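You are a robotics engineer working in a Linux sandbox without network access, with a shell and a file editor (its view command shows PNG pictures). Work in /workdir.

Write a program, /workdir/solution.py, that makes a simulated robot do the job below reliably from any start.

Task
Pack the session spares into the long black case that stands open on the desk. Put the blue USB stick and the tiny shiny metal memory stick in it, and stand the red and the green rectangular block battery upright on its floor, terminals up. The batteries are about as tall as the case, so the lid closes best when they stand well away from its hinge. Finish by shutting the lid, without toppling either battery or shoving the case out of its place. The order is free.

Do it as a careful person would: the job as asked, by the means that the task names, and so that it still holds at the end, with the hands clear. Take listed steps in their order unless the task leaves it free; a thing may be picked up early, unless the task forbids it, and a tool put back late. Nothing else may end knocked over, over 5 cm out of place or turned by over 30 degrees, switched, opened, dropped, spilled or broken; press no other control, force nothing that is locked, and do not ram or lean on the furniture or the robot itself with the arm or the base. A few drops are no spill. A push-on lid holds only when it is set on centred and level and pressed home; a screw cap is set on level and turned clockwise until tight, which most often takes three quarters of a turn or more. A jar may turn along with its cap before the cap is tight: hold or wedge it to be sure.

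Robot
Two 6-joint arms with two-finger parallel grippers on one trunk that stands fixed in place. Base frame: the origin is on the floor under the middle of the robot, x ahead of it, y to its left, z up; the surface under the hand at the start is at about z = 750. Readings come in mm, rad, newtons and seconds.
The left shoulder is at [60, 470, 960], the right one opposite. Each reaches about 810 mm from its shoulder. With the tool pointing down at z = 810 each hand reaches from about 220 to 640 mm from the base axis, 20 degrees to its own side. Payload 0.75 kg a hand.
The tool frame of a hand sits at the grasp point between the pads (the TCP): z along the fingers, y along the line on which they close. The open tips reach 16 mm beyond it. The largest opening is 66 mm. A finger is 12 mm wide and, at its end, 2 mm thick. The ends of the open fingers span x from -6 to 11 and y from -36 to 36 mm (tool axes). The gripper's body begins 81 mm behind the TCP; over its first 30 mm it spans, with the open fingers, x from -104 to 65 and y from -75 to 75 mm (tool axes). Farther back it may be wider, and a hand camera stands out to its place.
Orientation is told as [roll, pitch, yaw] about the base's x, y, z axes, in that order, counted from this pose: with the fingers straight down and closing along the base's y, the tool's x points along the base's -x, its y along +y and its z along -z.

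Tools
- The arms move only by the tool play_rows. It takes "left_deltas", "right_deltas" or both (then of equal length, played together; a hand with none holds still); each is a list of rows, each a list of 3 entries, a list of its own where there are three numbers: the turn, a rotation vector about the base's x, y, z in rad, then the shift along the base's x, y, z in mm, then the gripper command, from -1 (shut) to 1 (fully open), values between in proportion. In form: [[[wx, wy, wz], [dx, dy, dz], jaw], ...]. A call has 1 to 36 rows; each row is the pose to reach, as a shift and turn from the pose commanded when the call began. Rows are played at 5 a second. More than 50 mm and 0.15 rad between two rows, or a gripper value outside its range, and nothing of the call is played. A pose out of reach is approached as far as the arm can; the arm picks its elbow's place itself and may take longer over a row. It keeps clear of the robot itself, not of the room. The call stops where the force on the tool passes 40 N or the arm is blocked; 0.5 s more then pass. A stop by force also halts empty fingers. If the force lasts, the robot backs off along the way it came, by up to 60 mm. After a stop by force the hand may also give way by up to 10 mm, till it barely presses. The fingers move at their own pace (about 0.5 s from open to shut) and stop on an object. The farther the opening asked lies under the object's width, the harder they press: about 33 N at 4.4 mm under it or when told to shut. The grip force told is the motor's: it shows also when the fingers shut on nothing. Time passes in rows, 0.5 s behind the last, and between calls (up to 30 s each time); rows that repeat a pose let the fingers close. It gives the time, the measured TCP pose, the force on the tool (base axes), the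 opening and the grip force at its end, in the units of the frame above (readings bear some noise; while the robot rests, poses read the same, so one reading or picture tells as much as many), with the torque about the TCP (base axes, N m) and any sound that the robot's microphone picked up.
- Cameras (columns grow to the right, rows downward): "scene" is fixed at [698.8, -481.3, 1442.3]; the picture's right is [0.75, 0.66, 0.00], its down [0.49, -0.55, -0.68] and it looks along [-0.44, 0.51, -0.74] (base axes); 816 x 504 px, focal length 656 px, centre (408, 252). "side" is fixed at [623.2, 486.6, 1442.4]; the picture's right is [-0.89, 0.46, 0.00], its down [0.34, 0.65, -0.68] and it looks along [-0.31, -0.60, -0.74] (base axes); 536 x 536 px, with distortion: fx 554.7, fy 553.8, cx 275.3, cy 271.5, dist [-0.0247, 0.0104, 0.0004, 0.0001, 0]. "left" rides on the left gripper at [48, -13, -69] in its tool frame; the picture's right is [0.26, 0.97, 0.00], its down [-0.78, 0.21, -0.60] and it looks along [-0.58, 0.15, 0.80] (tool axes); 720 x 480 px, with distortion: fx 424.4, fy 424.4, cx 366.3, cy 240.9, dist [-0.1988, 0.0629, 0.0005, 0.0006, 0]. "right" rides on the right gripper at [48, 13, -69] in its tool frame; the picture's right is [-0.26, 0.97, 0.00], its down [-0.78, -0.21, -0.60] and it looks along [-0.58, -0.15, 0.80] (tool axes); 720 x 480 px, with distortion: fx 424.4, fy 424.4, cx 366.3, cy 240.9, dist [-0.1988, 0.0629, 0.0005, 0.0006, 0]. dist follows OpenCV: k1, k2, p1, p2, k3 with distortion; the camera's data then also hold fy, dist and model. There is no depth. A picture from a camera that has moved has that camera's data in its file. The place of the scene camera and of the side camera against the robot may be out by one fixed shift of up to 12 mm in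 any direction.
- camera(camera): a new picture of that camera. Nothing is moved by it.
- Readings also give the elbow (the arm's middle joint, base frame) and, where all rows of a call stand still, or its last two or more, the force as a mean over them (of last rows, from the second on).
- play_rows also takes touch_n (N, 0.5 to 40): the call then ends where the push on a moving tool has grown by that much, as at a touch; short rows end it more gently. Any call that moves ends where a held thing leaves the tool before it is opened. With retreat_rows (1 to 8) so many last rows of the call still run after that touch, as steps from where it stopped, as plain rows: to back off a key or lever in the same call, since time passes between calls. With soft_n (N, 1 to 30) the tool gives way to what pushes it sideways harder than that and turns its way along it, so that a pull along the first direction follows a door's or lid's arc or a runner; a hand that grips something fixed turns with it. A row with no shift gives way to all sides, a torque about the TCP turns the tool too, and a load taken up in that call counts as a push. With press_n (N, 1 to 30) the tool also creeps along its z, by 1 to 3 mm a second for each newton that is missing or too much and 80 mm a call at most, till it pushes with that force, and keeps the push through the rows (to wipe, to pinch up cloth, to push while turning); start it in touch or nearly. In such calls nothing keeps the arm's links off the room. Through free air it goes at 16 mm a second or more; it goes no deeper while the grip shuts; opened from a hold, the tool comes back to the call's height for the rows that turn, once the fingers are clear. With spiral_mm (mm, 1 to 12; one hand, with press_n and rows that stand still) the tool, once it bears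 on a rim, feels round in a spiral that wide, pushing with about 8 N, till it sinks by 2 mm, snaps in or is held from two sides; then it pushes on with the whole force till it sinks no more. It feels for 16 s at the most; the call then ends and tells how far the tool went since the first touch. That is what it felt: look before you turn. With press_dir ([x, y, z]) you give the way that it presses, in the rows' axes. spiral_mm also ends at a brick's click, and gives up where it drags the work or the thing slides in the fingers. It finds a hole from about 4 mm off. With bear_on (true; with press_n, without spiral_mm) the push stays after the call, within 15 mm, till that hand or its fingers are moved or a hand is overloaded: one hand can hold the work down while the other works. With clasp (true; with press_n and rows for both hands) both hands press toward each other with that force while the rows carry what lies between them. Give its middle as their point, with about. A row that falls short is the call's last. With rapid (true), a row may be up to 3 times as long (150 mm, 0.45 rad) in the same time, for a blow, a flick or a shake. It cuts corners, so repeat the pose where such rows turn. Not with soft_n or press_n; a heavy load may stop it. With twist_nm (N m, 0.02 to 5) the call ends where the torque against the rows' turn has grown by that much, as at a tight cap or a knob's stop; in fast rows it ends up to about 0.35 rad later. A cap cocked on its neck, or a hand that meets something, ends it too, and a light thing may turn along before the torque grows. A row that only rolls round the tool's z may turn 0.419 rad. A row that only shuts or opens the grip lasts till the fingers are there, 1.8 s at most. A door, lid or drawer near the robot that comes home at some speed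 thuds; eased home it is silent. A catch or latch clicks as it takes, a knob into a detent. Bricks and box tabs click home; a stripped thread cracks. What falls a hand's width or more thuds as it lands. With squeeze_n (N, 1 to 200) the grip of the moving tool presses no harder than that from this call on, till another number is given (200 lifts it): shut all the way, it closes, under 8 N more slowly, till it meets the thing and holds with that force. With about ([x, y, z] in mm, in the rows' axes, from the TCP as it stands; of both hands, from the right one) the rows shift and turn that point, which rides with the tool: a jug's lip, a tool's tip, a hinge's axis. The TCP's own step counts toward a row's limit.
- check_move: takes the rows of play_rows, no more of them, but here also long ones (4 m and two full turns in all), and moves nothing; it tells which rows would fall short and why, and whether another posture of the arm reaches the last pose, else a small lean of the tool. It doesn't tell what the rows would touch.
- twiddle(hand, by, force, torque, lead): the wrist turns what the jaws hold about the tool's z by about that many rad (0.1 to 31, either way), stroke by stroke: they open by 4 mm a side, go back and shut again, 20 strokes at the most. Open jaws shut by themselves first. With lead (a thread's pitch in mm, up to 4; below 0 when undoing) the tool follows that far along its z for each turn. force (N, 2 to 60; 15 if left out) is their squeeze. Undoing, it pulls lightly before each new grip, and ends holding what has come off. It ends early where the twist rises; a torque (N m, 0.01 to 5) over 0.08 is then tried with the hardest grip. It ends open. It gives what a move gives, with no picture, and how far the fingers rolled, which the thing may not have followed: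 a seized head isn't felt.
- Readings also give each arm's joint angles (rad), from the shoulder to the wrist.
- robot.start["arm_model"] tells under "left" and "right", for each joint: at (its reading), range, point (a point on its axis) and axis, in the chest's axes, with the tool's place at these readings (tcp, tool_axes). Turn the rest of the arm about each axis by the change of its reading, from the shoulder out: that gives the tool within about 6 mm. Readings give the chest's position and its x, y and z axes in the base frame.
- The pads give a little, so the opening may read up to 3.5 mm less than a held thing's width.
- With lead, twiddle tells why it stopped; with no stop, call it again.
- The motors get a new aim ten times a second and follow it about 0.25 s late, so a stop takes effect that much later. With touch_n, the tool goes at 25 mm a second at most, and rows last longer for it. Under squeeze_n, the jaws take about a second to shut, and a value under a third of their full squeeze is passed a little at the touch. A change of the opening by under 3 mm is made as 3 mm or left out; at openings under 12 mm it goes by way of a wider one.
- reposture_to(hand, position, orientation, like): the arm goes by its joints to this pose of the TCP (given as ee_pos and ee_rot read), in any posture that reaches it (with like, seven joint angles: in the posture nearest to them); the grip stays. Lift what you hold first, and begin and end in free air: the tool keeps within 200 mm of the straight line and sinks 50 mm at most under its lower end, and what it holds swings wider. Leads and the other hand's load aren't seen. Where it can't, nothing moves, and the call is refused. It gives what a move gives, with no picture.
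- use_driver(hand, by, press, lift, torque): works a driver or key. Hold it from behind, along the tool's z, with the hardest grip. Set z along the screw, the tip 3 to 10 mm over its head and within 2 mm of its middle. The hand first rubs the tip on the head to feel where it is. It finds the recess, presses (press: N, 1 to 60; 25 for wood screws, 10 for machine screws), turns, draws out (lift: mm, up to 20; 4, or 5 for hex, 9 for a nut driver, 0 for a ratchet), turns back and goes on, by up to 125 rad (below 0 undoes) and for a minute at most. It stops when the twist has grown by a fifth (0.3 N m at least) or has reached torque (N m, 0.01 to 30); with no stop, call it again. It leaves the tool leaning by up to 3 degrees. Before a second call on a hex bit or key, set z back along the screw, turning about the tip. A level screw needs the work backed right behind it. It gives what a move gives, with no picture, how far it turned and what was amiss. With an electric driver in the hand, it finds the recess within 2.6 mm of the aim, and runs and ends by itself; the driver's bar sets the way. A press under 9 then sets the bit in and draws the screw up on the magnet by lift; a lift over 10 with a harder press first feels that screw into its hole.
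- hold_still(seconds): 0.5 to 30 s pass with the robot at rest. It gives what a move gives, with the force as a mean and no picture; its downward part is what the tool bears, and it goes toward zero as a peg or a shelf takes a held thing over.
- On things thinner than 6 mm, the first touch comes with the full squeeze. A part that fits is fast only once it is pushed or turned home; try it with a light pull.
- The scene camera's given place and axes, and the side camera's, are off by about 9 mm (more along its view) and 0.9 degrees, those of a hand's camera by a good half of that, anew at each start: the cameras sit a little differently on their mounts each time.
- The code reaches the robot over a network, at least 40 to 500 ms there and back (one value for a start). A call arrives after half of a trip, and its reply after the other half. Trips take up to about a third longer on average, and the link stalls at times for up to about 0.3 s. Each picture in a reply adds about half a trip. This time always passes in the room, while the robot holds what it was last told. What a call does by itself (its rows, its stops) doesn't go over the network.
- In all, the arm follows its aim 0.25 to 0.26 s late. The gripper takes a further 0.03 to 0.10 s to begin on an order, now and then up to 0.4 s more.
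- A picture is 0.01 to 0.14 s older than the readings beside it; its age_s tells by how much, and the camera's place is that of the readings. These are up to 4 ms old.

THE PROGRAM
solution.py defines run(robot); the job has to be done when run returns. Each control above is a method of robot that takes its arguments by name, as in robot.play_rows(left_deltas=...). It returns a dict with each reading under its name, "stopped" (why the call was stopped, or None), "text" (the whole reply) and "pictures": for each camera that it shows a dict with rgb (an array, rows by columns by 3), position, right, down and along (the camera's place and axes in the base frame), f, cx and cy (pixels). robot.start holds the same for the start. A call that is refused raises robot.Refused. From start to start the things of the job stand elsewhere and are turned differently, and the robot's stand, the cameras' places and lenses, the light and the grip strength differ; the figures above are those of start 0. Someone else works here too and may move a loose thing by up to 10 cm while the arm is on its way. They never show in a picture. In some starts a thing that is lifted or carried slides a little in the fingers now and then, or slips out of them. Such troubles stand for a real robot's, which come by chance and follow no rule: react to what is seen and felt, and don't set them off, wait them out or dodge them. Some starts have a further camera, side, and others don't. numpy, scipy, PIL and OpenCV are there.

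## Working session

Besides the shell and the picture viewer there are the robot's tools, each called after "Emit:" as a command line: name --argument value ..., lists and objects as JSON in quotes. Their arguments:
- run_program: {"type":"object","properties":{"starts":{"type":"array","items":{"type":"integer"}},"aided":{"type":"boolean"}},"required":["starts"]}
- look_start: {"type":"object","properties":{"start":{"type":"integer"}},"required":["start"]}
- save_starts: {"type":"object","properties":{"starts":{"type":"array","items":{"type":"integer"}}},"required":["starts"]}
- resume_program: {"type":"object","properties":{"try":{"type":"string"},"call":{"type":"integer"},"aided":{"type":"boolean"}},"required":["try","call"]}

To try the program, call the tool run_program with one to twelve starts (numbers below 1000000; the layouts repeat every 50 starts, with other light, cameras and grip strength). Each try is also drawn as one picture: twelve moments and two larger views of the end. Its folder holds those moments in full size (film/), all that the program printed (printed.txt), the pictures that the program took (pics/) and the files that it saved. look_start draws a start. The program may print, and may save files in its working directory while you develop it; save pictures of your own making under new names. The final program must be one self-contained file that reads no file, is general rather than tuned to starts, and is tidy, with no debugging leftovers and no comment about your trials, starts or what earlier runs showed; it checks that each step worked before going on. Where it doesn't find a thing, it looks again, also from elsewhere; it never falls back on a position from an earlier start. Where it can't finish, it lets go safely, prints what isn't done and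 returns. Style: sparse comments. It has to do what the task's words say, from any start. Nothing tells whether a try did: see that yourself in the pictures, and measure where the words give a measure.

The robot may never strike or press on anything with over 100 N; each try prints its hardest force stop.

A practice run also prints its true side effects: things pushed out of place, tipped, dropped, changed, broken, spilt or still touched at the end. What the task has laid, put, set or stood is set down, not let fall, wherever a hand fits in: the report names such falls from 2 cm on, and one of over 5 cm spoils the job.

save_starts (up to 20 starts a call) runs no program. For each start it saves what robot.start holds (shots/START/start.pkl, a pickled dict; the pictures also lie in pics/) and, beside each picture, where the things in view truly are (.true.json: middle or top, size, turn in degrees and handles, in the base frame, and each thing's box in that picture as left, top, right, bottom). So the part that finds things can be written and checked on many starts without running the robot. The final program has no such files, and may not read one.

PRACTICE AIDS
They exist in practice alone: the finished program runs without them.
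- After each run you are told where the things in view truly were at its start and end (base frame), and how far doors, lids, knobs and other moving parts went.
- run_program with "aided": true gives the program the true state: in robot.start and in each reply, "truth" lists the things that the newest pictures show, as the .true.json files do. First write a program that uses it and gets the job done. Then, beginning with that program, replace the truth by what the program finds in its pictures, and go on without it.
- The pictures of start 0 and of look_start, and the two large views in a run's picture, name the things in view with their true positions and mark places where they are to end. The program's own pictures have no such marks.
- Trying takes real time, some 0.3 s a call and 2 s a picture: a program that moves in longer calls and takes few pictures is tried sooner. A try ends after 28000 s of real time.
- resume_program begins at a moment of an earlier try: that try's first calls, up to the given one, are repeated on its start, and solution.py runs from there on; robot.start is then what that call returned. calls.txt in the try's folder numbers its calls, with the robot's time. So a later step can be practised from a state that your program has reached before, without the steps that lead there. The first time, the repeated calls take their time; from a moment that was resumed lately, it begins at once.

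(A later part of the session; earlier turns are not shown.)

Emit:
run_program --starts '[600,601,602,603,604,605,606,607,608,609,610,611]'

```text
start 600: the program ran to its end; ended at 270 s after 118 calls; force stops 0; side effects: none; picture: runs/051_start600/film.png
truly, at the start (base frame, mm): usb stick middle [512.0, -162.0, 754.0], turned 153.0 degrees; microphone case inside top [430.0, 0.0, 755.0], turned -90.0 degrees; memory stick middle [412.0, -280.0, 752.0], turned 99.0 degrees; block battery middle [455.0, 146.0, 774.0], turned 19.0 degrees; block battery middle [533.0, 240.0, 774.0], turned -134.0 degrees; microphone case lid middle [505.0, 0.0, 848.0], turned to 115.0 degrees (shut 0.0, open 115.0); microphone case middle [430.0, 0.0, 776.0], turned -90.0 degrees; left control key middle [438.0, -928.0, 758.0], slid to -0.0 (shut 0.0, open 2.0); function key middle [438.0, -951.0, 758.0], slid to -0.0 (shut 0.0, open 2.0); microfibre cloth middle [520.0, -549.0, 753.0], its own corners [[355.0, -380.0, 753.0], [353.0, -703.0, 754.0], [676.0, -711.0, 753.0], [678.0, -388.0, 755.0]], 100% lying open; accent key middle [512.0, -925.0, 761.0], slid to -0.0 (shut 0.0, open 2.0); z key middle [456.0, -966.0, 759.0], slid to -0.0 (shut 0.0, open 2.0); left alt key middle [437.0, -975.0, 758.0], slid to -0.0 (shut 0.0, open 2.0); escape key middle [531.0, -929.0, 761.0], slid to -0.0 (shut 0.0, open 2.0); x key middle [456.0, -985.0, 759.0], slid to -0.0 (shut 0.0, open 2.0); c key middle [456.0, -1003.0, 759.0], slid to -0.0 (shut 0.0, open 2.0)
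truly, at the end (base frame, mm): microphone case lid middle [428.0, 0.0, 806.0], turned to 1.1 degrees (shut 0.0, open 115.0); microfibre cloth middle [520.0, -549.0, 753.0], its own corners [[355.0, -380.0, 753.0], [353.0, -703.0, 754.0], [676.0, -711.0, 753.0], [678.0, -388.0, 755.0]], 100% lying open; cassette middle [655.0, 290.0, 755.0], turned -96.0 degrees; cassette middle [670.0, 420.0, 755.0], turned -86.0 degrees; percussion shaker middle [665.0, 185.0, 805.0], turned -90.0 degrees; mug middle [675.0, 570.0, 797.0], turned 50.0 degrees; microphone case middle [430.0, 0.0, 776.0], turned -90.0 degrees
truly, parts that move: microphone case lid turns from 0 (shut) to 115 (open) degrees: 115 at the start, 1 to 115 on the way, 1.1 at the end; left control key slides from 0 (shut) to 2 (open) mm: -0 at the start, -0 to -0 on the way, -0 at the end; function key slides from 0 (shut) to 2 (open) mm: -0 at the start, -0 to -0 on the way, -0 at the end; accent key slides from 0 (shut) to 2 (open) mm: -0 at the start, -0 to -0 on the way, -0 at the end; z key slides from 0 (shut) to 2 (open) mm: -0 at the start, -0 to -0 on the way, -0 at the end; left alt key slides from 0 (shut) to 2 (open) mm: -0 at the start, -0 to -0 on the way, -0 at the end; escape key slides from 0 (shut) to 2 (open) mm: -0 at the start, -0 to -0 on the way, -0 at the end; x key slides from 0 (shut) to 2 (open) mm: -0 at the start, -0 to -0 on the way, -0 at the end

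start 601: the program ran to its end; ended at 345 s after 141 calls; force stops 0; side effects: none; picture: runs/051_start601/film.png
truly, at the start (base frame, mm): usb stick middle [443.0, -202.0, 754.0], turned -78.0 degrees; microphone case inside top [480.0, 0.0, 755.0], turned -90.0 degrees; memory stick middle [587.0, -253.0, 752.0], turned 20.0 degrees; block battery middle [414.0, 247.0, 774.0], turned -137.0 degrees; block battery middle [615.0, 158.0, 774.0], turned -10.0 degrees; microphone case lid middle [555.0, 0.0, 848.0], turned to 115.0 degrees (shut 0.0, open 115.0); microphone case middle [480.0, 0.0, 776.0], turned -90.0 degrees
truly, at the end (base frame, mm): microphone case lid middle [478.0, 1.0, 806.0], turned to 1.1 degrees (shut 0.0, open 115.0); microfibre cloth middle [570.0, -549.0, 753.0], its own corners [[405.0, -380.0, 753.0], [403.0, -703.0, 754.0], [726.0, -711.0, 753.0], [728.0, -388.0, 755.0]], 100% lying open
truly, parts that move: microphone case lid turns from 0 (shut) to 115 (open) degrees: 115 at the start, 1.1 to 115 on the way, 1.1 at the end; first bay spring contact slides from 0 (shut) to 3 (open) mm: -0 at the start, -0 to -0 on the way, -0 at the end; lead test button slides from 0 (shut) to 2 (open) mm: -0 at the start, -0 to -0 on the way, -0 at the end; tape rewind key slides from 0 (shut) to 4 (open) mm: -0 at the start, -0 to -0 on the way, -0 at the end; cassette lid turns from 0 (shut) to 100 (open) degrees: -0 at the start, -0 to -0 on the way, -0 at the end

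start 602: the program ran to its end; ended at 444 s after 198 calls; force stops 0; side effects: none; picture: runs/051_start602/film.png
truly, at the start (base frame, mm): usb stick middle [403.0, -369.0, 754.0], turned 1.0 degrees; microphone case inside top [430.0, -50.0, 755.0], turned -90.0 degrees; memory stick middle [525.0, -114.0, 752.0], turned -121.0 degrees; block battery middle [463.0, 119.0, 774.0], turned 111.0 degrees; block battery middle [590.0, 90.0, 774.0], turned 30.0 degrees; microphone case lid middle [505.0, -50.0, 848.0], turned to 115.0 degrees (shut 0.0, open 115.0); microphone case middle [430.0, -50.0, 776.0], turned -90.0 degrees; percussion shaker middle [665.0, 135.0, 805.0], turned -90.0 degrees; touch stylus middle [640.0, 0.0, 754.0], turned -85.0 degrees; cassette middle [655.0, 240.0, 755.0], turned -96.0 degrees
truly, at the end (base frame, mm): microphone case lid middle [431.0, -51.0, 806.0], turned to 1.3 degrees (shut 0.0, open 115.0); microfibre cloth middle [521.0, -599.0, 753.0], its own corners [[355.0, -429.0, 753.0], [353.0, -753.0, 754.0], [676.0, -761.0, 753.0], [678.0, -438.0, 755.0]], 100% lying open; cassette middle [670.0, 370.0, 755.0], turned -86.0 degrees; mug middle [675.0, 520.0, 797.0], turned 50.0 degrees; microphone case middle [433.0, -51.0, 776.0], turned -90.0 degrees; cassette middle [655.0, 240.0, 755.0], turned -96.0 degrees; percussion shaker middle [665.0, 135.0, 805.0], turned -90.0 degrees
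truly, parts that move: microphone case lid turns from 0 (shut) to 115 (open) degrees: 115 at the start, 1.2 to 115 on the way, 1.3 at the end; tape stop key slides from 0 (shut) to 4 (open) mm: -0 at the start, -0 to -0 on the way, -0 at the end; headphone level knob turns from 0 (shut) to 270 (open) degrees: 0 at the start, 0 to 0 on the way, 0 at the end
Starting over: the USB stick is not where it was

start 603: the program ran to its end; ended at 306 s after 118 calls; force stops 0; side effects: none; picture: runs/051_start603/film.png
truly, at the start (base frame, mm): usb stick middle [473.0, -170.0, 754.0], turned 60.0 degrees; microphone case inside top [430.0, 0.0, 755.0], turned -90.0 degrees; memory stick middle [460.0, -312.0, 752.0], turned -115.0 degrees; block battery middle [372.0, 228.0, 774.0], turned 94.0 degrees; block battery middle [565.0, 188.0, 774.0], turned 3.0 degrees; microphone case lid middle [505.0, 0.0, 848.0], turned to 115.0 degrees (shut 0.0, open 115.0); microphone case middle [430.0, 0.0, 776.0], turned -90.0 degrees; percussion shaker middle [665.0, 185.0, 805.0], turned -90.0 degrees; touch stylus middle [640.0, 49.0, 754.0], turned -85.0 degrees; cassette middle [655.0, 290.0, 755.0], turned -96.0 degrees
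truly, at the end (base frame, mm): microphone case lid middle [428.0, 0.0, 806.0], turned to 1.1 degrees (shut 0.0, open 115.0); microfibre cloth middle [520.0, -549.0, 753.0], its own corners [[355.0, -380.0, 753.0], [353.0, -703.0, 754.0], [676.0, -711.0, 753.0], [678.0, -388.0, 755.0]], 100% lying open; cassette middle [655.0, 290.0, 755.0], turned -96.0 degrees; cassette middle [670.0, 420.0, 755.0], turned -86.0 degrees; mug middle [675.0, 570.0, 797.0], turned 50.0 degrees; percussion shaker middle [665.0, 185.0, 805.0], turned -90.0 degrees; microphone case middle [430.0, 0.0, 776.0], turned -90.0 degrees
truly, parts that move: microphone case lid turns from 0 (shut) to 115 (open) degrees: 115 at the start, 1 to 115 on the way, 1.1 at the end

start 604: the program ran to its end; ended at 318 s after 132 calls; force stops 0; side effects: none; picture: runs/051_start604/film.png
truly, at the start (base frame, mm): usb stick middle [404.0, -160.0, 754.0], turned 173.0 degrees; microphone case inside top [380.0, 0.0, 755.0], turned -90.0 degrees; memory stick middle [458.0, -223.0, 752.0], turned -5.0 degrees; block battery middle [386.0, 167.0, 774.0], turned -138.0 degrees; block battery middle [472.0, 136.0, 774.0], turned 62.0 degrees; microphone case lid middle [455.0, 0.0, 848.0], turned to 115.0 degrees (shut 0.0, open 115.0); microphone case middle [380.0, 0.0, 776.0], turned -90.0 degrees
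truly, at the end (base frame, mm): microphone case lid middle [382.0, 5.0, 806.0], turned to 1.0 degrees (shut 0.0, open 115.0); microfibre cloth middle [471.0, -549.0, 753.0], its own corners [[305.0, -379.0, 753.0], [303.0, -703.0, 754.0], [626.0, -711.0, 753.0], [628.0, -388.0, 755.0]], 100% lying open; cassette middle [605.0, 290.0, 755.0], turned -96.0 degrees; cassette middle [620.0, 420.0, 755.0], turned -86.0 degrees; mug middle [625.0, 570.0, 797.0], turned 50.0 degrees; percussion shaker middle [615.0, 185.0, 805.0], turned -90.0 degrees; green patch lead middle [699.0, -266.0, 771.0]; headphone lead middle [724.0, -352.0, 786.0]; microphone case middle [384.0, 5.0, 776.0], turned -88.0 degrees; tape stop key middle [722.0, 376.0, 795.0], slid to -0.0 (shut 0.0, open 4.0); rechargeable battery middle [700.0, 301.0, 761.0], turned 0.0 degrees
truly, parts that move: microphone case lid turns from 0 (shut) to 115 (open) degrees: 115 at the start, 1 to 115 on the way, 1 at the end; tape rewind key slides from 0 (shut) to 4 (open) mm: -0 at the start, -0 to -0 on the way, -0 at the end; tape stop key slides from 0 (shut) to 4 (open) mm: -0 at the start, -0 to -0 on the way, -0 at the end

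start 605: the program ran to its end; ended at 276 s after 122 calls; force stops 0; side effects: none; picture: runs/051_start605/film.png
truly, at the start (base frame, mm): usb stick middle [410.0, -332.0, 754.0], turned 130.0 degrees; microphone case inside top [380.0, 0.0, 755.0], turned -90.0 degrees; memory stick middle [499.0, -284.0, 752.0], turned -99.0 degrees; block battery middle [342.0, 163.0, 774.0], turned 143.0 degrees; block battery middle [435.0, 150.0, 774.0], turned 96.0 degrees; microphone case lid middle [455.0, 0.0, 848.0], turned to 115.0 degrees (shut 0.0, open 115.0); microphone case middle [380.0, 0.0, 776.0], turned -90.0 degrees; percussion shaker middle [615.0, 185.0, 805.0], turned -90.0 degrees; touch stylus middle [590.0, 50.0, 754.0], turned -85.0 degrees; cassette middle [605.0, 290.0, 755.0], turned -96.0 degrees; screen cleaning pad middle [685.0, 70.0, 764.0], turned -98.0 degrees
truly, at the end (base frame, mm): microphone case lid middle [378.0, 2.0, 806.0], turned to 1.1 degrees (shut 0.0, open 115.0); microfibre cloth middle [471.0, -549.0, 753.0], its own corners [[305.0, -379.0, 753.0], [303.0, -703.0, 754.0], [626.0, -711.0, 753.0], [628.0, -388.0, 755.0]], 100% lying open; cassette middle [605.0, 290.0, 755.0], turned -96.0 degrees; cassette middle [620.0, 420.0, 755.0], turned -86.0 degrees; percussion shaker middle [615.0, 185.0, 805.0], turned -90.0 degrees; mug middle [625.0, 570.0, 797.0], turned 50.0 degrees; microphone case middle [380.0, 2.0, 776.0], turned -90.0 degrees; green patch lead middle [699.0, -266.0, 771.0]; tape stop key middle [722.0, 376.0, 795.0], slid to -0.0 (shut 0.0, open 4.0); headphone lead middle [724.0, -352.0, 786.0]; rechargeable battery middle [700.0, 301.0, 761.0], turned 0.0 degrees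; lid middle [630.0, 690.0, 960.0], turned -90.0 degrees; tape play key middle [722.0, 420.0, 795.0], slid to -0.0 (shut 0.0, open 4.0)
truly, parts that move: microphone case lid turns from 0 (shut) to 115 (open) degrees: 115 at the start, 1 to 115 on the way, 1.1 at the end; tape stop key slides from 0 (shut) to 4 (open) mm: -0 at the start, -0 to -0 on the way, -0 at the end; tape play key slides from 0 (shut) to 4 (open) mm: -0 at the start, -0 to -0 on the way, -0 at the end

start 606: the program ran to its end; ended at 324 s after 135 calls; force stops 0; side effects: none; picture: runs/051_start606/film.png
truly, at the start (base frame, mm): usb stick middle [452.0, -206.0, 754.0], turned 27.0 degrees; microphone case inside top [380.0, 0.0, 755.0], turned -90.0 degrees; memory stick middle [416.0, -329.0, 752.0], turned 60.0 degrees; block battery middle [417.0, 145.0, 774.0], turned 59.0 degrees; block battery middle [551.0, 89.0, 774.0], turned 100.0 degrees; microphone case lid middle [455.0, 0.0, 848.0], turned to 115.0 degrees (shut 0.0, open 115.0); microphone case middle [380.0, 0.0, 776.0], turned -90.0 degrees; percussion shaker middle [615.0, 185.0, 805.0], turned -90.0 degrees; touch stylus middle [590.0, 49.0, 754.0], turned -85.0 degrees; cassette middle [605.0, 290.0, 755.0], turned -96.0 degrees; screen cleaning pad middle [685.0, 70.0, 764.0], turned -98.0 degrees
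truly, at the end (base frame, mm): microphone case lid middle [378.0, 1.0, 806.0], turned to 1.1 degrees (shut 0.0, open 115.0); microfibre cloth middle [470.0, -549.0, 753.0], its own corners [[305.0, -380.0, 753.0], [303.0, -703.0, 754.0], [626.0, -711.0, 753.0], [628.0, -388.0, 755.0]], 100% lying open; cassette middle [605.0, 290.0, 755.0], turned -96.0 degrees; cassette middle [620.0, 420.0, 755.0], turned -86.0 degrees; mug middle [625.0, 570.0, 797.0], turned 50.0 degrees; percussion shaker middle [615.0, 185.0, 805.0], turned -90.0 degrees; microphone case middle [380.0, 1.0, 776.0], turned -90.0 degrees; green patch lead middle [699.0, -266.0, 771.0]; lid middle [630.0, 690.0, 960.0], turned -90.0 degrees; headphone lead middle [724.0, -352.0, 786.0]; tape stop key middle [722.0, 376.0, 795.0], slid to -0.0 (shut 0.0, open 4.0)
truly, parts that move: microphone case lid turns from 0 (shut) to 115 (open) degrees: 115 at the start, 1.1 to 115 on the way, 1.1 at the end; tape stop key slides from 0 (shut) to 4 (open) mm: -0 at the start, -0 to -0 on the way, -0 at the end; tape play key slides from 0 (shut) to 4 (open) mm: -0 at the start, -0 to -0 on the way, -0 at the end

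start 607: the program ran to its end; ended at 296 s after 131 calls; force stops 0; side effects: none; picture: runs/051_start607/film.png
truly, at the start (base frame, mm): usb stick middle [324.0, -273.0, 754.0], turned -46.0 degrees; microphone case inside top [380.0, 0.0, 755.0], turned -90.0 degrees; memory stick middle [431.0, -213.0, 752.0], turned 50.0 degrees; block battery middle [318.0, 142.0, 774.0], turned -99.0 degrees; block battery middle [524.0, 94.0, 774.0], turned -133.0 degrees; microphone case lid middle [455.0, 0.0, 848.0], turned to 115.0 degrees (shut 0.0, open 115.0); microphone case middle [380.0, 0.0, 776.0], turned -90.0 degrees; percussion shaker middle [615.0, 185.0, 805.0], turned -90.0 degrees; touch stylus middle [590.0, 49.0, 754.0], turned -85.0 degrees; cassette middle [605.0, 290.0, 755.0], turned -96.0 degrees; screen cleaning pad middle [685.0, 70.0, 764.0], turned -98.0 degrees
truly, at the end (base frame, mm): microphone case lid middle [380.0, 8.0, 806.0], turned to 1.0 degrees (shut 0.0, open 115.0); microfibre cloth middle [470.0, -549.0, 753.0], its own corners [[305.0, -380.0, 753.0], [303.0, -703.0, 754.0], [626.0, -711.0, 753.0], [628.0, -388.0, 755.0]], 100% lying open; cassette middle [605.0, 290.0, 755.0], turned -96.0 degrees; cassette middle [620.0, 420.0, 755.0], turned -86.0 degrees; percussion shaker middle [615.0, 185.0, 805.0], turned -90.0 degrees; mug middle [625.0, 570.0, 797.0], turned 50.0 degrees; microphone case middle [382.0, 8.0, 776.0], turned -90.0 degrees; tape stop key middle [722.0, 376.0, 795.0], slid to -0.0 (shut 0.0, open 4.0); green patch lead middle [699.0, -266.0, 771.0]; headphone lead middle [724.0, -352.0, 786.0]; rechargeable battery middle [700.0, 268.0, 761.0], turned 0.0 degrees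; battery tray middle [700.0, 270.0, 758.0], turned -90.0 degrees
truly, parts that move: microphone case lid turns from 0 (shut) to 115 (open) degrees: 115 at the start, 1 to 115 on the way, 1 at the end; tape play key slides from 0 (shut) to 4 (open) mm: -0 at the start, -0 to -0 on the way, -0 at the end; headphone level knob turns from 0 (shut) to 270 (open) degrees: 0 at the start, 0 to 0 on the way, 0 at the end; disc tray slides from 0 (shut) to 138 (open) mm: 0 at the start, 0 to 0 on the way, 0 at the end; tape stop key slides from 0 (shut) to 4 (open) mm: -0 at the start, -0 to -0 on the way, -0 at the end

start 608: the program ran to its end; ended at 371 s after 138 calls; force stops 0; side effects: none; picture: runs/051_start608/film.png
truly, at the start (base frame, mm): usb stick middle [357.0, -188.0, 754.0], turned 40.0 degrees; microphone case inside top [380.0, 0.0, 755.0], turned -90.0 degrees; memory stick middle [391.0, -259.0, 752.0], turned -45.0 degrees; block battery middle [431.0, 197.0, 774.0], turned 113.0 degrees; block battery middle [527.0, 93.0, 774.0], turned 80.0 degrees; microphone case lid middle [455.0, 0.0, 848.0], turned to 115.0 degrees (shut 0.0, open 115.0); microphone case middle [380.0, 0.0, 776.0], turned -90.0 degrees; percussion shaker middle [615.0, 185.0, 805.0], turned -90.0 degrees; touch stylus middle [590.0, 50.0, 754.0], turned -85.0 degrees; cassette middle [605.0, 290.0, 755.0], turned -96.0 degrees; yellow patch lead middle [680.0, -164.0, 769.0]; screen cleaning pad middle [685.0, 70.0, 764.0], turned -98.0 degrees
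truly, at the end (base frame, mm): microphone case lid middle [379.0, 4.0, 806.0], turned to 1.0 degrees (shut 0.0, open 115.0); microfibre cloth middle [471.0, -549.0, 753.0], its own corners [[305.0, -379.0, 753.0], [303.0, -703.0, 754.0], [626.0, -711.0, 753.0], [628.0, -388.0, 755.0]], 100% lying open; cassette middle [605.0, 290.0, 755.0], turned -96.0 degrees; cassette middle [620.0, 420.0, 755.0], turned -86.0 degrees; mug middle [625.0, 570.0, 797.0], turned 50.0 degrees; percussion shaker middle [615.0, 185.0, 805.0], turned -90.0 degrees; microphone case middle [381.0, 4.0, 776.0], turned -90.0 degrees; tape stop key middle [722.0, 376.0, 795.0], slid to -0.0 (shut 0.0, open 4.0); tape play key middle [722.0, 420.0, 795.0], slid to -0.0 (shut 0.0, open 4.0); rechargeable battery middle [700.0, 301.0, 761.0], turned 0.0 degrees; rechargeable battery middle [700.0, 269.0, 761.0], turned 0.0 degrees; green patch lead middle [699.0, -266.0, 771.0]; battery tray middle [700.0, 270.0, 758.0], turned -90.0 degrees
truly, parts that move: microphone case lid turns from 0 (shut) to 115 (open) degrees: 115 at the start, 1 to 115 on the way, 1 at the end; tape stop key slides from 0 (shut) to 4 (open) mm: -0 at the start, -0 to -0 on the way, -0 at the end; tape play key slides from 0 (shut) to 4 (open) mm: -0 at the start, -0 to -0 on the way, -0 at the end

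start 609: the program ran to its end; ended at 288 s after 129 calls; force stops 0; side effects: none; picture: runs/051_start609/film.png
truly, at the start (base frame, mm): usb stick middle [450.0, -164.0, 754.0], turned -74.0 degrees; microphone case inside top [380.0, 0.0, 755.0], turned -90.0 degrees; memory stick middle [403.0, -251.0, 752.0], turned 76.0 degrees; block battery middle [363.0, 219.0, 774.0], turned 147.0 degrees; block battery middle [542.0, 179.0, 774.0], turned -52.0 degrees; microphone case lid middle [455.0, 0.0, 848.0], turned to 115.0 degrees (shut 0.0, open 115.0); microphone case middle [380.0, 0.0, 776.0], turned -90.0 degrees; touch stylus middle [590.0, 49.0, 754.0], turned -85.0 degrees; percussion shaker middle [615.0, 185.0, 805.0], turned -90.0 degrees; yellow patch lead middle [680.0, -164.0, 769.0]; red patch lead middle [688.0, -87.0, 769.0]
truly, at the end (base frame, mm): microphone case lid middle [378.0, 1.0, 806.0], turned to 1.1 degrees (shut 0.0, open 115.0); microfibre cloth middle [470.0, -549.0, 753.0], its own corners [[305.0, -380.0, 753.0], [303.0, -703.0, 754.0], [626.0, -711.0, 753.0], [628.0, -388.0, 755.0]], 100% lying open; cassette middle [605.0, 290.0, 755.0], turned -96.0 degrees; cassette middle [620.0, 420.0, 755.0], turned -86.0 degrees; percussion shaker middle [615.0, 185.0, 805.0], turned -90.0 degrees; mug middle [625.0, 570.0, 797.0], turned 50.0 degrees; microphone case middle [380.0, 1.0, 776.0], turned -90.0 degrees; tape stop key middle [722.0, 376.0, 795.0], slid to -0.0 (shut 0.0, open 4.0); rechargeable battery middle [700.0, 300.0, 761.0], turned 0.0 degrees; tape play key middle [722.0, 420.0, 795.0], slid to -0.0 (shut 0.0, open 4.0); green patch lead middle [699.0, -266.0, 771.0]; rechargeable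 battery middle [700.0, 268.0, 761.0], turned 0.0 degrees
truly, parts that move: microphone case lid turns from 0 (shut) to 115 (open) degrees: 115 at the start, 1 to 115 on the way, 1.1 at the end; tape stop key slides from 0 (shut) to 4 (open) mm: -0 at the start, -0 to -0 on the way, -0 at the end; tape play key slides from 0 (shut) to 4 (open) mm: -0 at the start, -0 to -0 on the way, -0 at the end

start 610: the program ran to its end; ended at 328 s after 137 calls; force stops 0; side effects: none; picture: runs/051_start610/film.png
truly, at the start (base frame, mm): usb stick middle [431.0, -199.0, 754.0], turned -8.0 degrees; microphone case inside top [480.0, -50.0, 755.0], turned -90.0 degrees; memory stick middle [468.0, -259.0, 752.0], turned -17.0 degrees; block battery middle [455.0, 126.0, 774.0], turned 26.0 degrees; block battery middle [597.0, 183.0, 774.0], turned 43.0 degrees; microphone case lid middle [555.0, -50.0, 848.0], turned to 115.0 degrees (shut 0.0, open 115.0); microphone case middle [480.0, -50.0, 776.0], turned -90.0 degrees; percussion shaker middle [715.0, 135.0, 805.0], turned -90.0 degrees; touch stylus middle [690.0, 0.0, 754.0], turned -85.0 degrees
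truly, at the end (base frame, mm): microphone case lid middle [478.0, -49.0, 806.0], turned to 1.4 degrees (shut 0.0, open 115.0); microfibre cloth middle [571.0, -599.0, 753.0], its own corners [[405.0, -429.0, 753.0], [403.0, -753.0, 754.0], [726.0, -761.0, 753.0], [728.0, -438.0, 755.0]], 100% lying open; microphone case middle [480.0, -49.0, 776.0], turned -90.0 degrees
truly, parts that move: microphone case lid turns from 0 (shut) to 115 (open) degrees: 115 at the start, 1.3 to 115 on the way, 1.4 at the end
Starting over: the USB stick is not where it was

start 611: the program ran to its end; ended at 339 s after 144 calls; force stops 0; side effects: none; picture: runs/051_start611/film.png
truly, at the start (base frame, mm): usb stick middle [574.0, -227.0, 754.0], turned -159.0 degrees; microphone case inside top [430.0, 0.0, 755.0], turned -90.0 degrees; memory stick middle [408.0, -135.0, 752.0], turned 18.0 degrees; block battery middle [462.0, 145.0, 774.0], turned -151.0 degrees; block battery middle [585.0, 99.0, 774.0], turned -76.0 degrees; microphone case lid middle [505.0, 0.0, 848.0], turned to 115.0 degrees (shut 0.0, open 115.0); microphone case middle [430.0, 0.0, 776.0], turned -90.0 degrees; percussion shaker middle [665.0, 185.0, 805.0], turned -90.0 degrees; touch stylus middle [640.0, 49.0, 754.0], turned -85.0 degrees; cassette middle [655.0, 290.0, 755.0], turned -96.0 degrees
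truly, at the end (base frame, mm): microphone case lid middle [429.0, 1.0, 806.0], turned to 1.0 degrees (shut 0.0, open 115.0); microfibre cloth middle [520.0, -549.0, 753.0], its own corners [[355.0, -380.0, 753.0], [353.0, -703.0, 754.0], [676.0, -711.0, 753.0], [678.0, -388.0, 755.0]], 100% lying open; cassette middle [655.0, 290.0, 755.0], turned -96.0 degrees; cassette middle [670.0, 420.0, 755.0], turned -86.0 degrees; mug middle [675.0, 570.0, 797.0], turned 50.0 degrees; percussion shaker middle [665.0, 185.0, 805.0], turned -90.0 degrees; microphone case middle [431.0, 1.0, 776.0], turned -90.0 degrees
truly, parts that move: microphone case lid turns from 0 (shut) to 115 (open) degrees: 115 at the start, 1 to 115 on the way, 1 at the end; tape stop key slides from 0 (shut) to 4 (open) mm: -0 at the start, -0 to -0 on the way, -0 at the end
Starting over: the memory stick is not where it was
```

```bash
cd /workdir && cp solution.py final_v6.py && cp -r src src_bak51 && python chk.py 051_
```

```text
(no output)
```

View /workdir/dev/m.png

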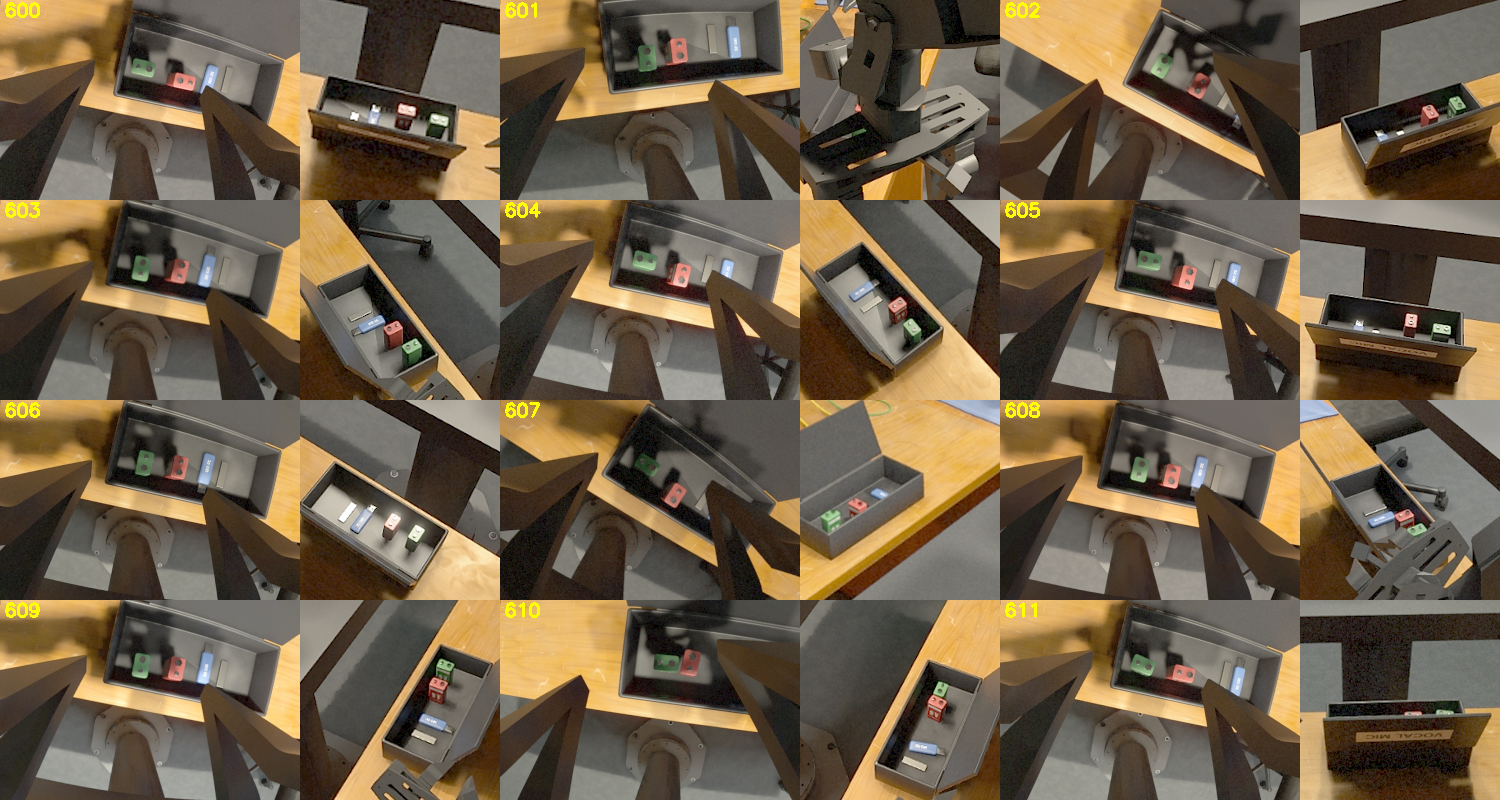

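Emit:
run_program --starts '[612,613,614,615,616,617,618,619,620,621,622,623]'

```text
start 612: the program ran to its end; ended at 348 s after 139 calls; force stops 0; side effects: none; picture: runs/052_start612/film.png
truly, at the start (base frame, mm): usb stick middle [427.0, -337.0, 754.0], turned 169.0 degrees; microphone case inside top [480.0, -50.0, 755.0], turned -90.0 degrees; memory stick middle [597.0, -203.0, 752.0], turned 121.0 degrees; block battery middle [463.0, 179.0, 774.0], turned -10.0 degrees; block battery middle [522.0, 145.0, 774.0], turned -171.0 degrees; microphone case lid middle [555.0, -50.0, 848.0], turned to 115.0 degrees (shut 0.0, open 115.0); microphone case middle [480.0, -50.0, 776.0], turned -90.0 degrees; percussion shaker middle [715.0, 135.0, 805.0], turned -90.0 degrees; touch stylus middle [690.0, -1.0, 754.0], turned -85.0 degrees
truly, at the end (base frame, mm): microphone case lid middle [478.0, -51.0, 806.0], turned to 1.4 degrees (shut 0.0, open 115.0); microfibre cloth middle [570.0, -599.0, 753.0], its own corners [[405.0, -430.0, 753.0], [403.0, -753.0, 754.0], [726.0, -761.0, 753.0], [728.0, -438.0, 755.0]], 100% lying open; microphone case middle [479.0, -51.0, 776.0], turned -90.0 degrees
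truly, parts that move: microphone case lid turns from 0 (shut) to 115 (open) degrees: 115 at the start, 1.3 to 115 on the way, 1.4 at the end
Starting over: the USB stick is not where it was

start 613: the program ran to its end; ended at 310 s after 133 calls; force stops 0; side effects: none; picture: runs/052_start613/film.png
truly, at the start (base frame, mm): usb stick middle [385.0, -244.0, 754.0], turned 114.0 degrees; microphone case inside top [430.0, 0.0, 755.0], turned -90.0 degrees; memory stick middle [533.0, -59.0, 752.0], turned -102.0 degrees; block battery middle [420.0, 219.0, 774.0], turned 11.0 degrees; block battery middle [510.0, 239.0, 774.0], turned 129.0 degrees; microphone case lid middle [505.0, 0.0, 848.0], turned to 115.0 degrees (shut 0.0, open 115.0); microphone case middle [430.0, 0.0, 776.0], turned -90.0 degrees; percussion shaker middle [665.0, 185.0, 805.0], turned -90.0 degrees; touch stylus middle [640.0, 50.0, 754.0], turned -85.0 degrees; cassette middle [655.0, 290.0, 755.0], turned -96.0 degrees
truly, at the end (base frame, mm): microphone case lid middle [431.0, -7.0, 806.0], turned to 1.0 degrees (shut 0.0, open 115.0); microfibre cloth middle [521.0, -549.0, 753.0], its own corners [[355.0, -379.0, 753.0], [353.0, -703.0, 754.0], [676.0, -711.0, 753.0], [678.0, -388.0, 755.0]], 100% lying open; cassette middle [655.0, 290.0, 755.0], turned -96.0 degrees; percussion shaker middle [665.0, 185.0, 805.0], turned -90.0 degrees; mug middle [675.0, 570.0, 797.0], turned 50.0 degrees; microphone case middle [433.0, -7.0, 776.0], turned -90.0 degrees
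truly, parts that move: microphone case lid turns from 0 (shut) to 115 (open) degrees: 115 at the start, 1 to 115 on the way, 1 at the end; second bay spring contact slides from 0 (shut) to 3 (open) mm: -0 at the start, -0 to -0 on the way, -0 at the end

start 614: the program ran to its end; ended at 295 s after 126 calls; force stops 0; side effects: none; picture: runs/052_start614/film.png
truly, at the start (base frame, mm): usb stick middle [328.0, -167.0, 754.0], turned 93.0 degrees; microphone case inside top [380.0, 0.0, 755.0], turned -90.0 degrees; memory stick middle [555.0, -306.0, 752.0], turned 111.0 degrees; block battery middle [315.0, 158.0, 774.0], turned -170.0 degrees; block battery middle [468.0, 144.0, 774.0], turned -65.0 degrees; microphone case lid middle [455.0, 0.0, 848.0], turned to 115.0 degrees (shut 0.0, open 115.0); microphone case middle [380.0, 0.0, 776.0], turned -90.0 degrees; percussion shaker middle [615.0, 185.0, 805.0], turned -90.0 degrees; touch stylus middle [590.0, 49.0, 754.0], turned -85.0 degrees; yellow patch lead middle [680.0, -164.0, 769.0]; cassette middle [605.0, 290.0, 755.0], turned -96.0 degrees; red patch lead middle [688.0, -87.0, 769.0]; screen cleaning pad middle [685.0, 70.0, 764.0], turned -98.0 degrees
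truly, at the end (base frame, mm): microphone case lid middle [378.0, 0.0, 806.0], turned to 1.1 degrees (shut 0.0, open 115.0); microfibre cloth middle [470.0, -549.0, 753.0], its own corners [[305.0, -380.0, 753.0], [303.0, -703.0, 754.0], [626.0, -711.0, 753.0], [628.0, -388.0, 755.0]], 100% lying open; cassette middle [605.0, 290.0, 755.0], turned -96.0 degrees; cassette middle [620.0, 420.0, 755.0], turned -86.0 degrees; mug middle [625.0, 570.0, 797.0], turned 50.0 degrees; percussion shaker middle [615.0, 185.0, 805.0], turned -90.0 degrees; microphone case middle [380.0, 0.0, 776.0], turned -90.0 degrees; tape stop key middle [722.0, 376.0, 795.0], slid to -0.0 (shut 0.0, open 4.0); tape play key middle [722.0, 420.0, 795.0], slid to -0.0 (shut 0.0, open 4.0); rechargeable battery middle [700.0, 300.0, 761.0], turned 0.0 degrees; rechargeable battery middle [700.0, 268.0, 761.0], turned 0.0 degrees; green patch lead middle [699.0, -266.0, 771.0]; battery tray middle [700.0, 270.0, 758.0], turned -90.0 degrees
truly, parts that move: microphone case lid turns from 0 (shut) to 115 (open) degrees: 115 at the start, 1 to 115 on the way, 1.1 at the end; tape stop key slides from 0 (shut) to 4 (open) mm: -0 at the start, -0 to -0 on the way, -0 at the end; tape rewind key slides from 0 (shut) to 4 (open) mm: -0 at the start, -0 to -0 on the way, -0 at the end; tape play key slides from 0 (shut) to 4 (open) mm: -0 at the start, -0 to -0 on the way, -0 at the end

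start 615: the program ran to its end; ended at 267 s after 119 calls; force stops 0; side effects: none; picture: runs/052_start615/film.png
truly, at the start (base frame, mm): usb stick middle [399.0, -157.0, 754.0], turned 78.0 degrees; microphone case inside top [380.0, 0.0, 755.0], turned -90.0 degrees; memory stick middle [463.0, -271.0, 752.0], turned -9.0 degrees; block battery middle [365.0, 228.0, 774.0], turned 42.0 degrees; block battery middle [457.0, 209.0, 774.0], turned -141.0 degrees; microphone case lid middle [455.0, 0.0, 848.0], turned to 115.0 degrees (shut 0.0, open 115.0); microphone case middle [380.0, 0.0, 776.0], turned -90.0 degrees; percussion shaker middle [615.0, 185.0, 805.0], turned -90.0 degrees; yellow patch lead middle [680.0, -164.0, 769.0]; touch stylus middle [590.0, 49.0, 754.0], turned -85.0 degrees; green patch lead middle [699.0, -266.0, 771.0]; red patch lead middle [688.0, -87.0, 769.0]; cassette middle [605.0, 290.0, 755.0], turned -96.0 degrees; headphone lead middle [724.0, -352.0, 786.0]; microfibre cloth middle [470.0, -549.0, 753.0], its own corners [[305.0, -380.0, 753.0], [303.0, -703.0, 754.0], [626.0, -711.0, 753.0], [628.0, -388.0, 755.0]], 100% lying open; screen cleaning pad middle [685.0, 70.0, 764.0], turned -98.0 degrees
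truly, at the end (base frame, mm): microphone case lid middle [378.0, 0.0, 806.0], turned to 1.1 degrees (shut 0.0, open 115.0); microfibre cloth middle [470.0, -549.0, 753.0], its own corners [[305.0, -380.0, 753.0], [303.0, -703.0, 754.0], [626.0, -711.0, 753.0], [628.0, -388.0, 755.0]], 100% lying open; cassette middle [605.0, 290.0, 755.0], turned -96.0 degrees; cassette middle [620.0, 420.0, 755.0], turned -86.0 degrees; percussion shaker middle [615.0, 185.0, 805.0], turned -90.0 degrees; mug middle [625.0, 570.0, 797.0], turned 50.0 degrees; microphone case middle [380.0, 0.0, 776.0], turned -90.0 degrees; green patch lead middle [699.0, -266.0, 771.0]; headphone lead middle [724.0, -352.0, 786.0]; tape play key middle [722.0, 420.0, 795.0], slid to -0.0 (shut 0.0, open 4.0); rechargeable battery middle [700.0, 300.0, 761.0], turned 0.0 degrees
truly, parts that move: microphone case lid turns from 0 (shut) to 115 (open) degrees: 115 at the start, 1 to 115 on the way, 1.1 at the end; tape play key slides from 0 (shut) to 4 (open) mm: -0 at the start, -0 to -0 on the way, -0 at the end; tape stop key slides from 0 (shut) to 4 (open) mm: -0 at the start, -0 to -0 on the way, -0 at the end

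start 616: the program ran to its end; ended at 361 s after 146 calls; force stops 0; side effects: none; picture: runs/052_start616/film.png
truly, at the start (base frame, mm): usb stick middle [374.0, -219.0, 754.0], turned 159.0 degrees; microphone case inside top [380.0, 0.0, 755.0], turned -90.0 degrees; memory stick middle [486.0, -132.0, 752.0], turned -56.0 degrees; block battery middle [376.0, 171.0, 774.0], turned 101.0 degrees; block battery middle [454.0, 221.0, 774.0], turned 165.0 degrees; microphone case lid middle [455.0, 0.0, 848.0], turned to 115.0 degrees (shut 0.0, open 115.0); microphone case middle [380.0, 0.0, 776.0], turned -90.0 degrees; touch stylus middle [590.0, 49.0, 754.0], turned -85.0 degrees; percussion shaker middle [615.0, 185.0, 805.0], turned -90.0 degrees; yellow patch lead middle [680.0, -164.0, 769.0]; red patch lead middle [688.0, -87.0, 769.0]
truly, at the end (base frame, mm): microphone case lid middle [378.0, -1.0, 806.0], turned to 1.1 degrees (shut 0.0, open 115.0); microfibre cloth middle [470.0, -549.0, 753.0], its own corners [[305.0, -380.0, 753.0], [303.0, -703.0, 754.0], [626.0, -711.0, 753.0], [628.0, -388.0, 755.0]], 100% lying open; cassette middle [605.0, 290.0, 755.0], turned -96.0 degrees; cassette middle [620.0, 420.0, 755.0], turned -86.0 degrees; percussion shaker middle [615.0, 185.0, 805.0], turned -90.0 degrees; mug middle [625.0, 570.0, 797.0], turned 50.0 degrees; tape stop key middle [722.0, 376.0, 795.0], slid to -0.0 (shut 0.0, open 4.0); microphone case middle [380.0, -1.0, 776.0], turned -90.0 degrees; rechargeable battery middle [700.0, 300.0, 761.0], turned 0.0 degrees; rechargeable battery middle [700.0, 268.0, 761.0], turned 0.0 degrees; green patch lead middle [699.0, -266.0, 771.0]; battery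 tray middle [700.0, 270.0, 758.0], turned -90.0 degrees; headphone lead middle [724.0, -352.0, 786.0]
truly, parts that move: microphone case lid turns from 0 (shut) to 115 (open) degrees: 115 at the start, 1 to 115 on the way, 1.1 at the end; tape stop key slides from 0 (shut) to 4 (open) mm: -0 at the start, -0 to -0 on the way, -0 at the end
Starting over: the memory stick is not where it was

start 617: the program ran to its end; ended at 327 s after 133 calls; force stops 0; side effects: none; picture: runs/052_start617/film.png
truly, at the start (base frame, mm): usb stick middle [448.0, -189.0, 754.0], turned 65.0 degrees; microphone case inside top [430.0, 0.0, 755.0], turned -90.0 degrees; memory stick middle [557.0, -167.0, 752.0], turned -132.0 degrees; block battery middle [387.0, 170.0, 774.0], turned -32.0 degrees; block battery middle [526.0, 135.0, 774.0], turned 34.0 degrees; microphone case lid middle [505.0, 0.0, 848.0], turned to 115.0 degrees (shut 0.0, open 115.0); microphone case middle [430.0, 0.0, 776.0], turned -90.0 degrees; percussion shaker middle [665.0, 185.0, 805.0], turned -90.0 degrees; touch stylus middle [640.0, 50.0, 754.0], turned -85.0 degrees
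truly, at the end (base frame, mm): microphone case lid middle [431.0, 3.0, 806.0], turned to 1.1 degrees (shut 0.0, open 115.0); microfibre cloth middle [521.0, -549.0, 753.0], its own corners [[355.0, -379.0, 753.0], [353.0, -703.0, 754.0], [676.0, -711.0, 753.0], [678.0, -388.0, 755.0]], 100% lying open; cassette middle [655.0, 290.0, 755.0], turned -96.0 degrees; cassette middle [670.0, 420.0, 755.0], turned -86.0 degrees; mug middle [675.0, 570.0, 797.0], turned 50.0 degrees; percussion shaker middle [665.0, 185.0, 805.0], turned -90.0 degrees; microphone case middle [433.0, 3.0, 776.0], turned -89.0 degrees
truly, parts that move: microphone case lid turns from 0 (shut) to 115 (open) degrees: 115 at the start, 1 to 115 on the way, 1.1 at the end

start 618: the program ran to its end; ended at 345 s after 137 calls; force stops 0; side effects: none; picture: runs/052_start618/film.png
truly, at the start (base frame, mm): usb stick middle [599.0, -126.0, 754.0], turned -163.0 degrees; microphone case inside top [480.0, 0.0, 755.0], turned -90.0 degrees; memory stick middle [580.0, -188.0, 752.0], turned -103.0 degrees; block battery middle [414.0, 223.0, 774.0], turned 68.0 degrees; block battery middle [531.0, 183.0, 774.0], turned -81.0 degrees; microphone case lid middle [555.0, 0.0, 848.0], turned to 115.0 degrees (shut 0.0, open 115.0); left control key middle [488.0, -928.0, 758.0], slid to -0.0 (shut 0.0, open 2.0); left shift key middle [507.0, -936.0, 759.0], slid to -0.0 (shut 0.0, open 2.0); function key middle [488.0, -951.0, 758.0], slid to -0.0 (shut 0.0, open 2.0); microphone case middle [480.0, 0.0, 776.0], turned -90.0 degrees; caps lock key middle [525.0, -931.0, 759.0], slid to -0.0 (shut 0.0, open 2.0); microfibre cloth middle [571.0, -549.0, 753.0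], its own corners [[405.0, -379.0, 753.0], [403.0, -703.0, 754.0], [726.0, -711.0, 753.0], [728.0, -388.0, 755.0]], 100% lying open; tab key middle [544.0, -929.0, 760.0], slid to -0.0 (shut 0.0, open 2.0); left alt key middle [488.0, -975.0, 758.0], slid to -0.0 (shut 0.0, open 2.0); z key middle [506.0, -966.0, 759.0], slid to -0.0 (shut 0.0, open 2.0); a key middle [525.0, -957.0, 759.0], slid to -0.0 (shut 0.0, open 2.0)
truly, at the end (base frame, mm): microphone case lid middle [479.0, -4.0, 806.0], turned to 1.2 degrees (shut 0.0, open 115.0); microfibre cloth middle [571.0, -549.0, 753.0], its own corners [[405.0, -379.0, 753.0], [403.0, -703.0, 754.0], [726.0, -711.0, 753.0], [728.0, -388.0, 755.0]], 100% lying open; cassette middle [705.0, 290.0, 755.0], turned -96.0 degrees
truly, parts that move: microphone case lid turns from 0 (shut) to 115 (open) degrees: 115 at the start, 1.1 to 115 on the way, 1.2 at the end; left control key slides from 0 (shut) to 2 (open) mm: -0 at the start, -0 to -0 on the way, -0 at the end; left shift key slides from 0 (shut) to 2 (open) mm: -0 at the start, -0 to -0 on the way, -0 at the end; function key slides from 0 (shut) to 2 (open) mm: -0 at the start, -0 to -0 on the way, -0 at the end; caps lock key slides from 0 (shut) to 2 (open) mm: -0 at the start, -0 to -0 on the way, -0 at the end; tab key slides from 0 (shut) to 2 (open) mm: -0 at the start, -0 to -0 on the way, -0 at the end; left alt key slides from 0 (shut) to 2 (open) mm: -0 at the start, -0 to -0 on the way, -0 at the end; z key slides from 0 (shut) to 2 (open) mm: -0 at the start, -0 to -0 on the way, -0 at the end

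start 619: the program ran to its end; ended at 306 s after 145 calls; force stops 0; side effects: none; picture: runs/052_start619/film.png
truly, at the start (base frame, mm): usb stick middle [377.0, -220.0, 754.0], turned -36.0 degrees; microphone case inside top [430.0, 0.0, 755.0], turned -90.0 degrees; memory stick middle [594.0, -279.0, 752.0], turned 125.0 degrees; block battery middle [408.0, 206.0, 774.0], turned -163.0 degrees; block battery middle [557.0, 164.0, 774.0], turned 47.0 degrees; microphone case lid middle [505.0, 0.0, 848.0], turned to 115.0 degrees (shut 0.0, open 115.0); microphone case middle [430.0, 0.0, 776.0], turned -90.0 degrees; yellow patch lead middle [730.0, -164.0, 769.0]; touch stylus middle [640.0, 50.0, 754.0], turned -85.0 degrees
truly, at the end (base frame, mm): microphone case lid middle [428.0, 0.0, 806.0], turned to 1.1 degrees (shut 0.0, open 115.0); microfibre cloth middle [521.0, -549.0, 753.0], its own corners [[355.0, -379.0, 753.0], [353.0, -703.0, 754.0], [676.0, -711.0, 753.0], [678.0, -388.0, 755.0]], 100% lying open; cassette middle [655.0, 290.0, 755.0], turned -96.0 degrees; cassette middle [670.0, 420.0, 755.0], turned -86.0 degrees; percussion shaker middle [665.0, 185.0, 805.0], turned -90.0 degrees; mug middle [675.0, 570.0, 797.0], turned 50.0 degrees; microphone case middle [430.0, 0.0, 776.0], turned -90.0 degrees
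truly, parts that move: microphone case lid turns from 0 (shut) to 115 (open) degrees: 115 at the start, 1.1 to 115 on the way, 1.1 at the end
Starting over: the memory stick is not where it was

start 620: the program ran to its end; ended at 287 s after 127 calls; force stops 0; side effects: none; picture: runs/052_start620/film.png
truly, at the start (base frame, mm): usb stick middle [449.0, -156.0, 754.0], turned 140.0 degrees; microphone case inside top [480.0, 0.0, 755.0], turned -90.0 degrees; memory stick middle [585.0, -313.0, 752.0], turned -69.0 degrees; block battery middle [486.0, 158.0, 774.0], turned -71.0 degrees; block battery middle [546.0, 230.0, 774.0], turned 108.0 degrees; microphone case lid middle [555.0, 0.0, 848.0], turned to 115.0 degrees (shut 0.0, open 115.0); microphone case middle [480.0, 0.0, 776.0], turned -90.0 degrees
truly, at the end (base frame, mm): microphone case lid middle [478.0, -1.0, 806.0], turned to 1.2 degrees (shut 0.0, open 115.0); microfibre cloth middle [570.0, -549.0, 753.0], its own corners [[405.0, -380.0, 753.0], [403.0, -703.0, 754.0], [726.0, -711.0, 753.0], [728.0, -388.0, 755.0]], 100% lying open
truly, parts that move: microphone case lid turns from 0 (shut) to 115 (open) degrees: 115 at the start, 1.1 to 115 on the way, 1.2 at the end

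start 621: the program ran to its end; ended at 306 s after 142 calls; force stops 0; side effects: none; picture: runs/052_start621/film.png
truly, at the start (base frame, mm): usb stick middle [417.0, -333.0, 754.0], turned -159.0 degrees; microphone case inside top [430.0, -50.0, 755.0], turned -90.0 degrees; memory stick middle [568.0, -289.0, 752.0], turned -114.0 degrees; block battery middle [444.0, 169.0, 774.0], turned -137.0 degrees; block battery middle [576.0, 125.0, 774.0], turned -83.0 degrees; microphone case lid middle [505.0, -50.0, 848.0], turned to 115.0 degrees (shut 0.0, open 115.0); microphone case middle [430.0, -50.0, 776.0], turned -90.0 degrees; percussion shaker middle [665.0, 135.0, 805.0], turned -90.0 degrees; touch stylus middle [640.0, -1.0, 754.0], turned -85.0 degrees; cassette middle [655.0, 240.0, 755.0], turned -96.0 degrees
truly, at the end (base frame, mm): microphone case lid middle [428.0, -50.0, 806.0], turned to 1.2 degrees (shut 0.0, open 115.0); microfibre cloth middle [520.0, -599.0, 753.0], its own corners [[355.0, -430.0, 753.0], [353.0, -753.0, 754.0], [676.0, -761.0, 753.0], [678.0, -438.0, 755.0]], 100% lying open; microphone case middle [430.0, -50.0, 776.0], turned -90.0 degrees; cassette middle [670.0, 370.0, 755.0], turned -86.0 degrees; mug middle [675.0, 520.0, 797.0], turned 50.0 degrees; cassette middle [655.0, 240.0, 755.0], turned -96.0 degrees; lid middle [680.0, 640.0, 960.0], turned -90.0 degrees
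truly, parts that move: microphone case lid turns from 0 (shut) to 115 (open) degrees: 115 at the start, 1.1 to 115 on the way, 1.2 at the end
Starting over: the USB stick is not where it was

start 622: the program ran to its end; ended at 321 s after 128 calls; force stops 0; side effects: none; picture: runs/052_start622/film.png
truly, at the start (base frame, mm): usb stick middle [408.0, -263.0, 754.0], turned 1.0 degrees; microphone case inside top [430.0, -50.0, 755.0], turned -90.0 degrees; memory stick middle [554.0, -162.0, 752.0], turned -176.0 degrees; block battery middle [376.0, 83.0, 774.0], turned 172.0 degrees; block battery middle [449.0, 195.0, 774.0], turned -19.0 degrees; microphone case lid middle [505.0, -50.0, 848.0], turned to 115.0 degrees (shut 0.0, open 115.0); microphone case middle [430.0, -50.0, 776.0], turned -90.0 degrees; percussion shaker middle [665.0, 135.0, 805.0], turned -90.0 degrees; touch stylus middle [640.0, -1.0, 754.0], turned -85.0 degrees; cassette middle [655.0, 240.0, 755.0], turned -96.0 degrees
truly, at the end (base frame, mm): microphone case lid middle [430.0, -53.0, 806.0], turned to 1.2 degrees (shut 0.0, open 115.0); microfibre cloth middle [520.0, -599.0, 753.0], its own corners [[355.0, -430.0, 753.0], [353.0, -753.0, 754.0], [676.0, -761.0, 753.0], [678.0, -438.0, 755.0]], 100% lying open; microphone case middle [432.0, -53.0, 776.0], turned -90.0 degrees; cassette middle [670.0, 370.0, 755.0], turned -86.0 degrees; mug middle [675.0, 520.0, 797.0], turned 50.0 degrees; cassette middle [655.0, 240.0, 755.0], turned -96.0 degrees; lid middle [680.0, 640.0, 960.0], turned -90.0 degrees
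truly, parts that move: microphone case lid turns from 0 (shut) to 115 (open) degrees: 115 at the start, 1 to 115 on the way, 1.2 at the end

start 623: the program ran to its end; ended at 373 s after 161 calls; force stops 0; side effects: none; picture: runs/052_start623/film.png
truly, at the start (base frame, mm): usb stick middle [468.0, -355.0, 754.0], turned 80.0 degrees; microphone case inside top [480.0, -50.0, 755.0], turned -90.0 degrees; memory stick middle [573.0, -109.0, 752.0], turned -138.0 degrees; block battery middle [482.0, 173.0, 774.0], turned -151.0 degrees; block battery middle [507.0, 129.0, 774.0], turned 59.0 degrees; microphone case lid middle [555.0, -50.0, 848.0], turned to 115.0 degrees (shut 0.0, open 115.0); microphone case middle [480.0, -50.0, 776.0], turned -90.0 degrees; percussion shaker middle [715.0, 135.0, 805.0], turned -90.0 degrees
truly, at the end (base frame, mm): microphone case lid middle [480.0, -52.0, 807.0], turned to 1.4 degrees (shut 0.0, open 115.0); microfibre cloth middle [570.0, -599.0, 753.0], its own corners [[405.0, -430.0, 753.0], [403.0, -753.0, 754.0], [726.0, -761.0, 753.0], [728.0, -438.0, 755.0]], 100% lying open; microphone case middle [482.0, -52.0, 776.0], turned -90.0 degrees; cassette middle [720.0, 370.0, 755.0], turned -86.0 degrees
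truly, parts that move: microphone case lid turns from 0 (shut) to 115 (open) degrees: 115 at the start, 1.3 to 115 on the way, 1.4 at the end
```

```bash
cd /workdir && python chk.py 052_
```

```text
(no output)
```

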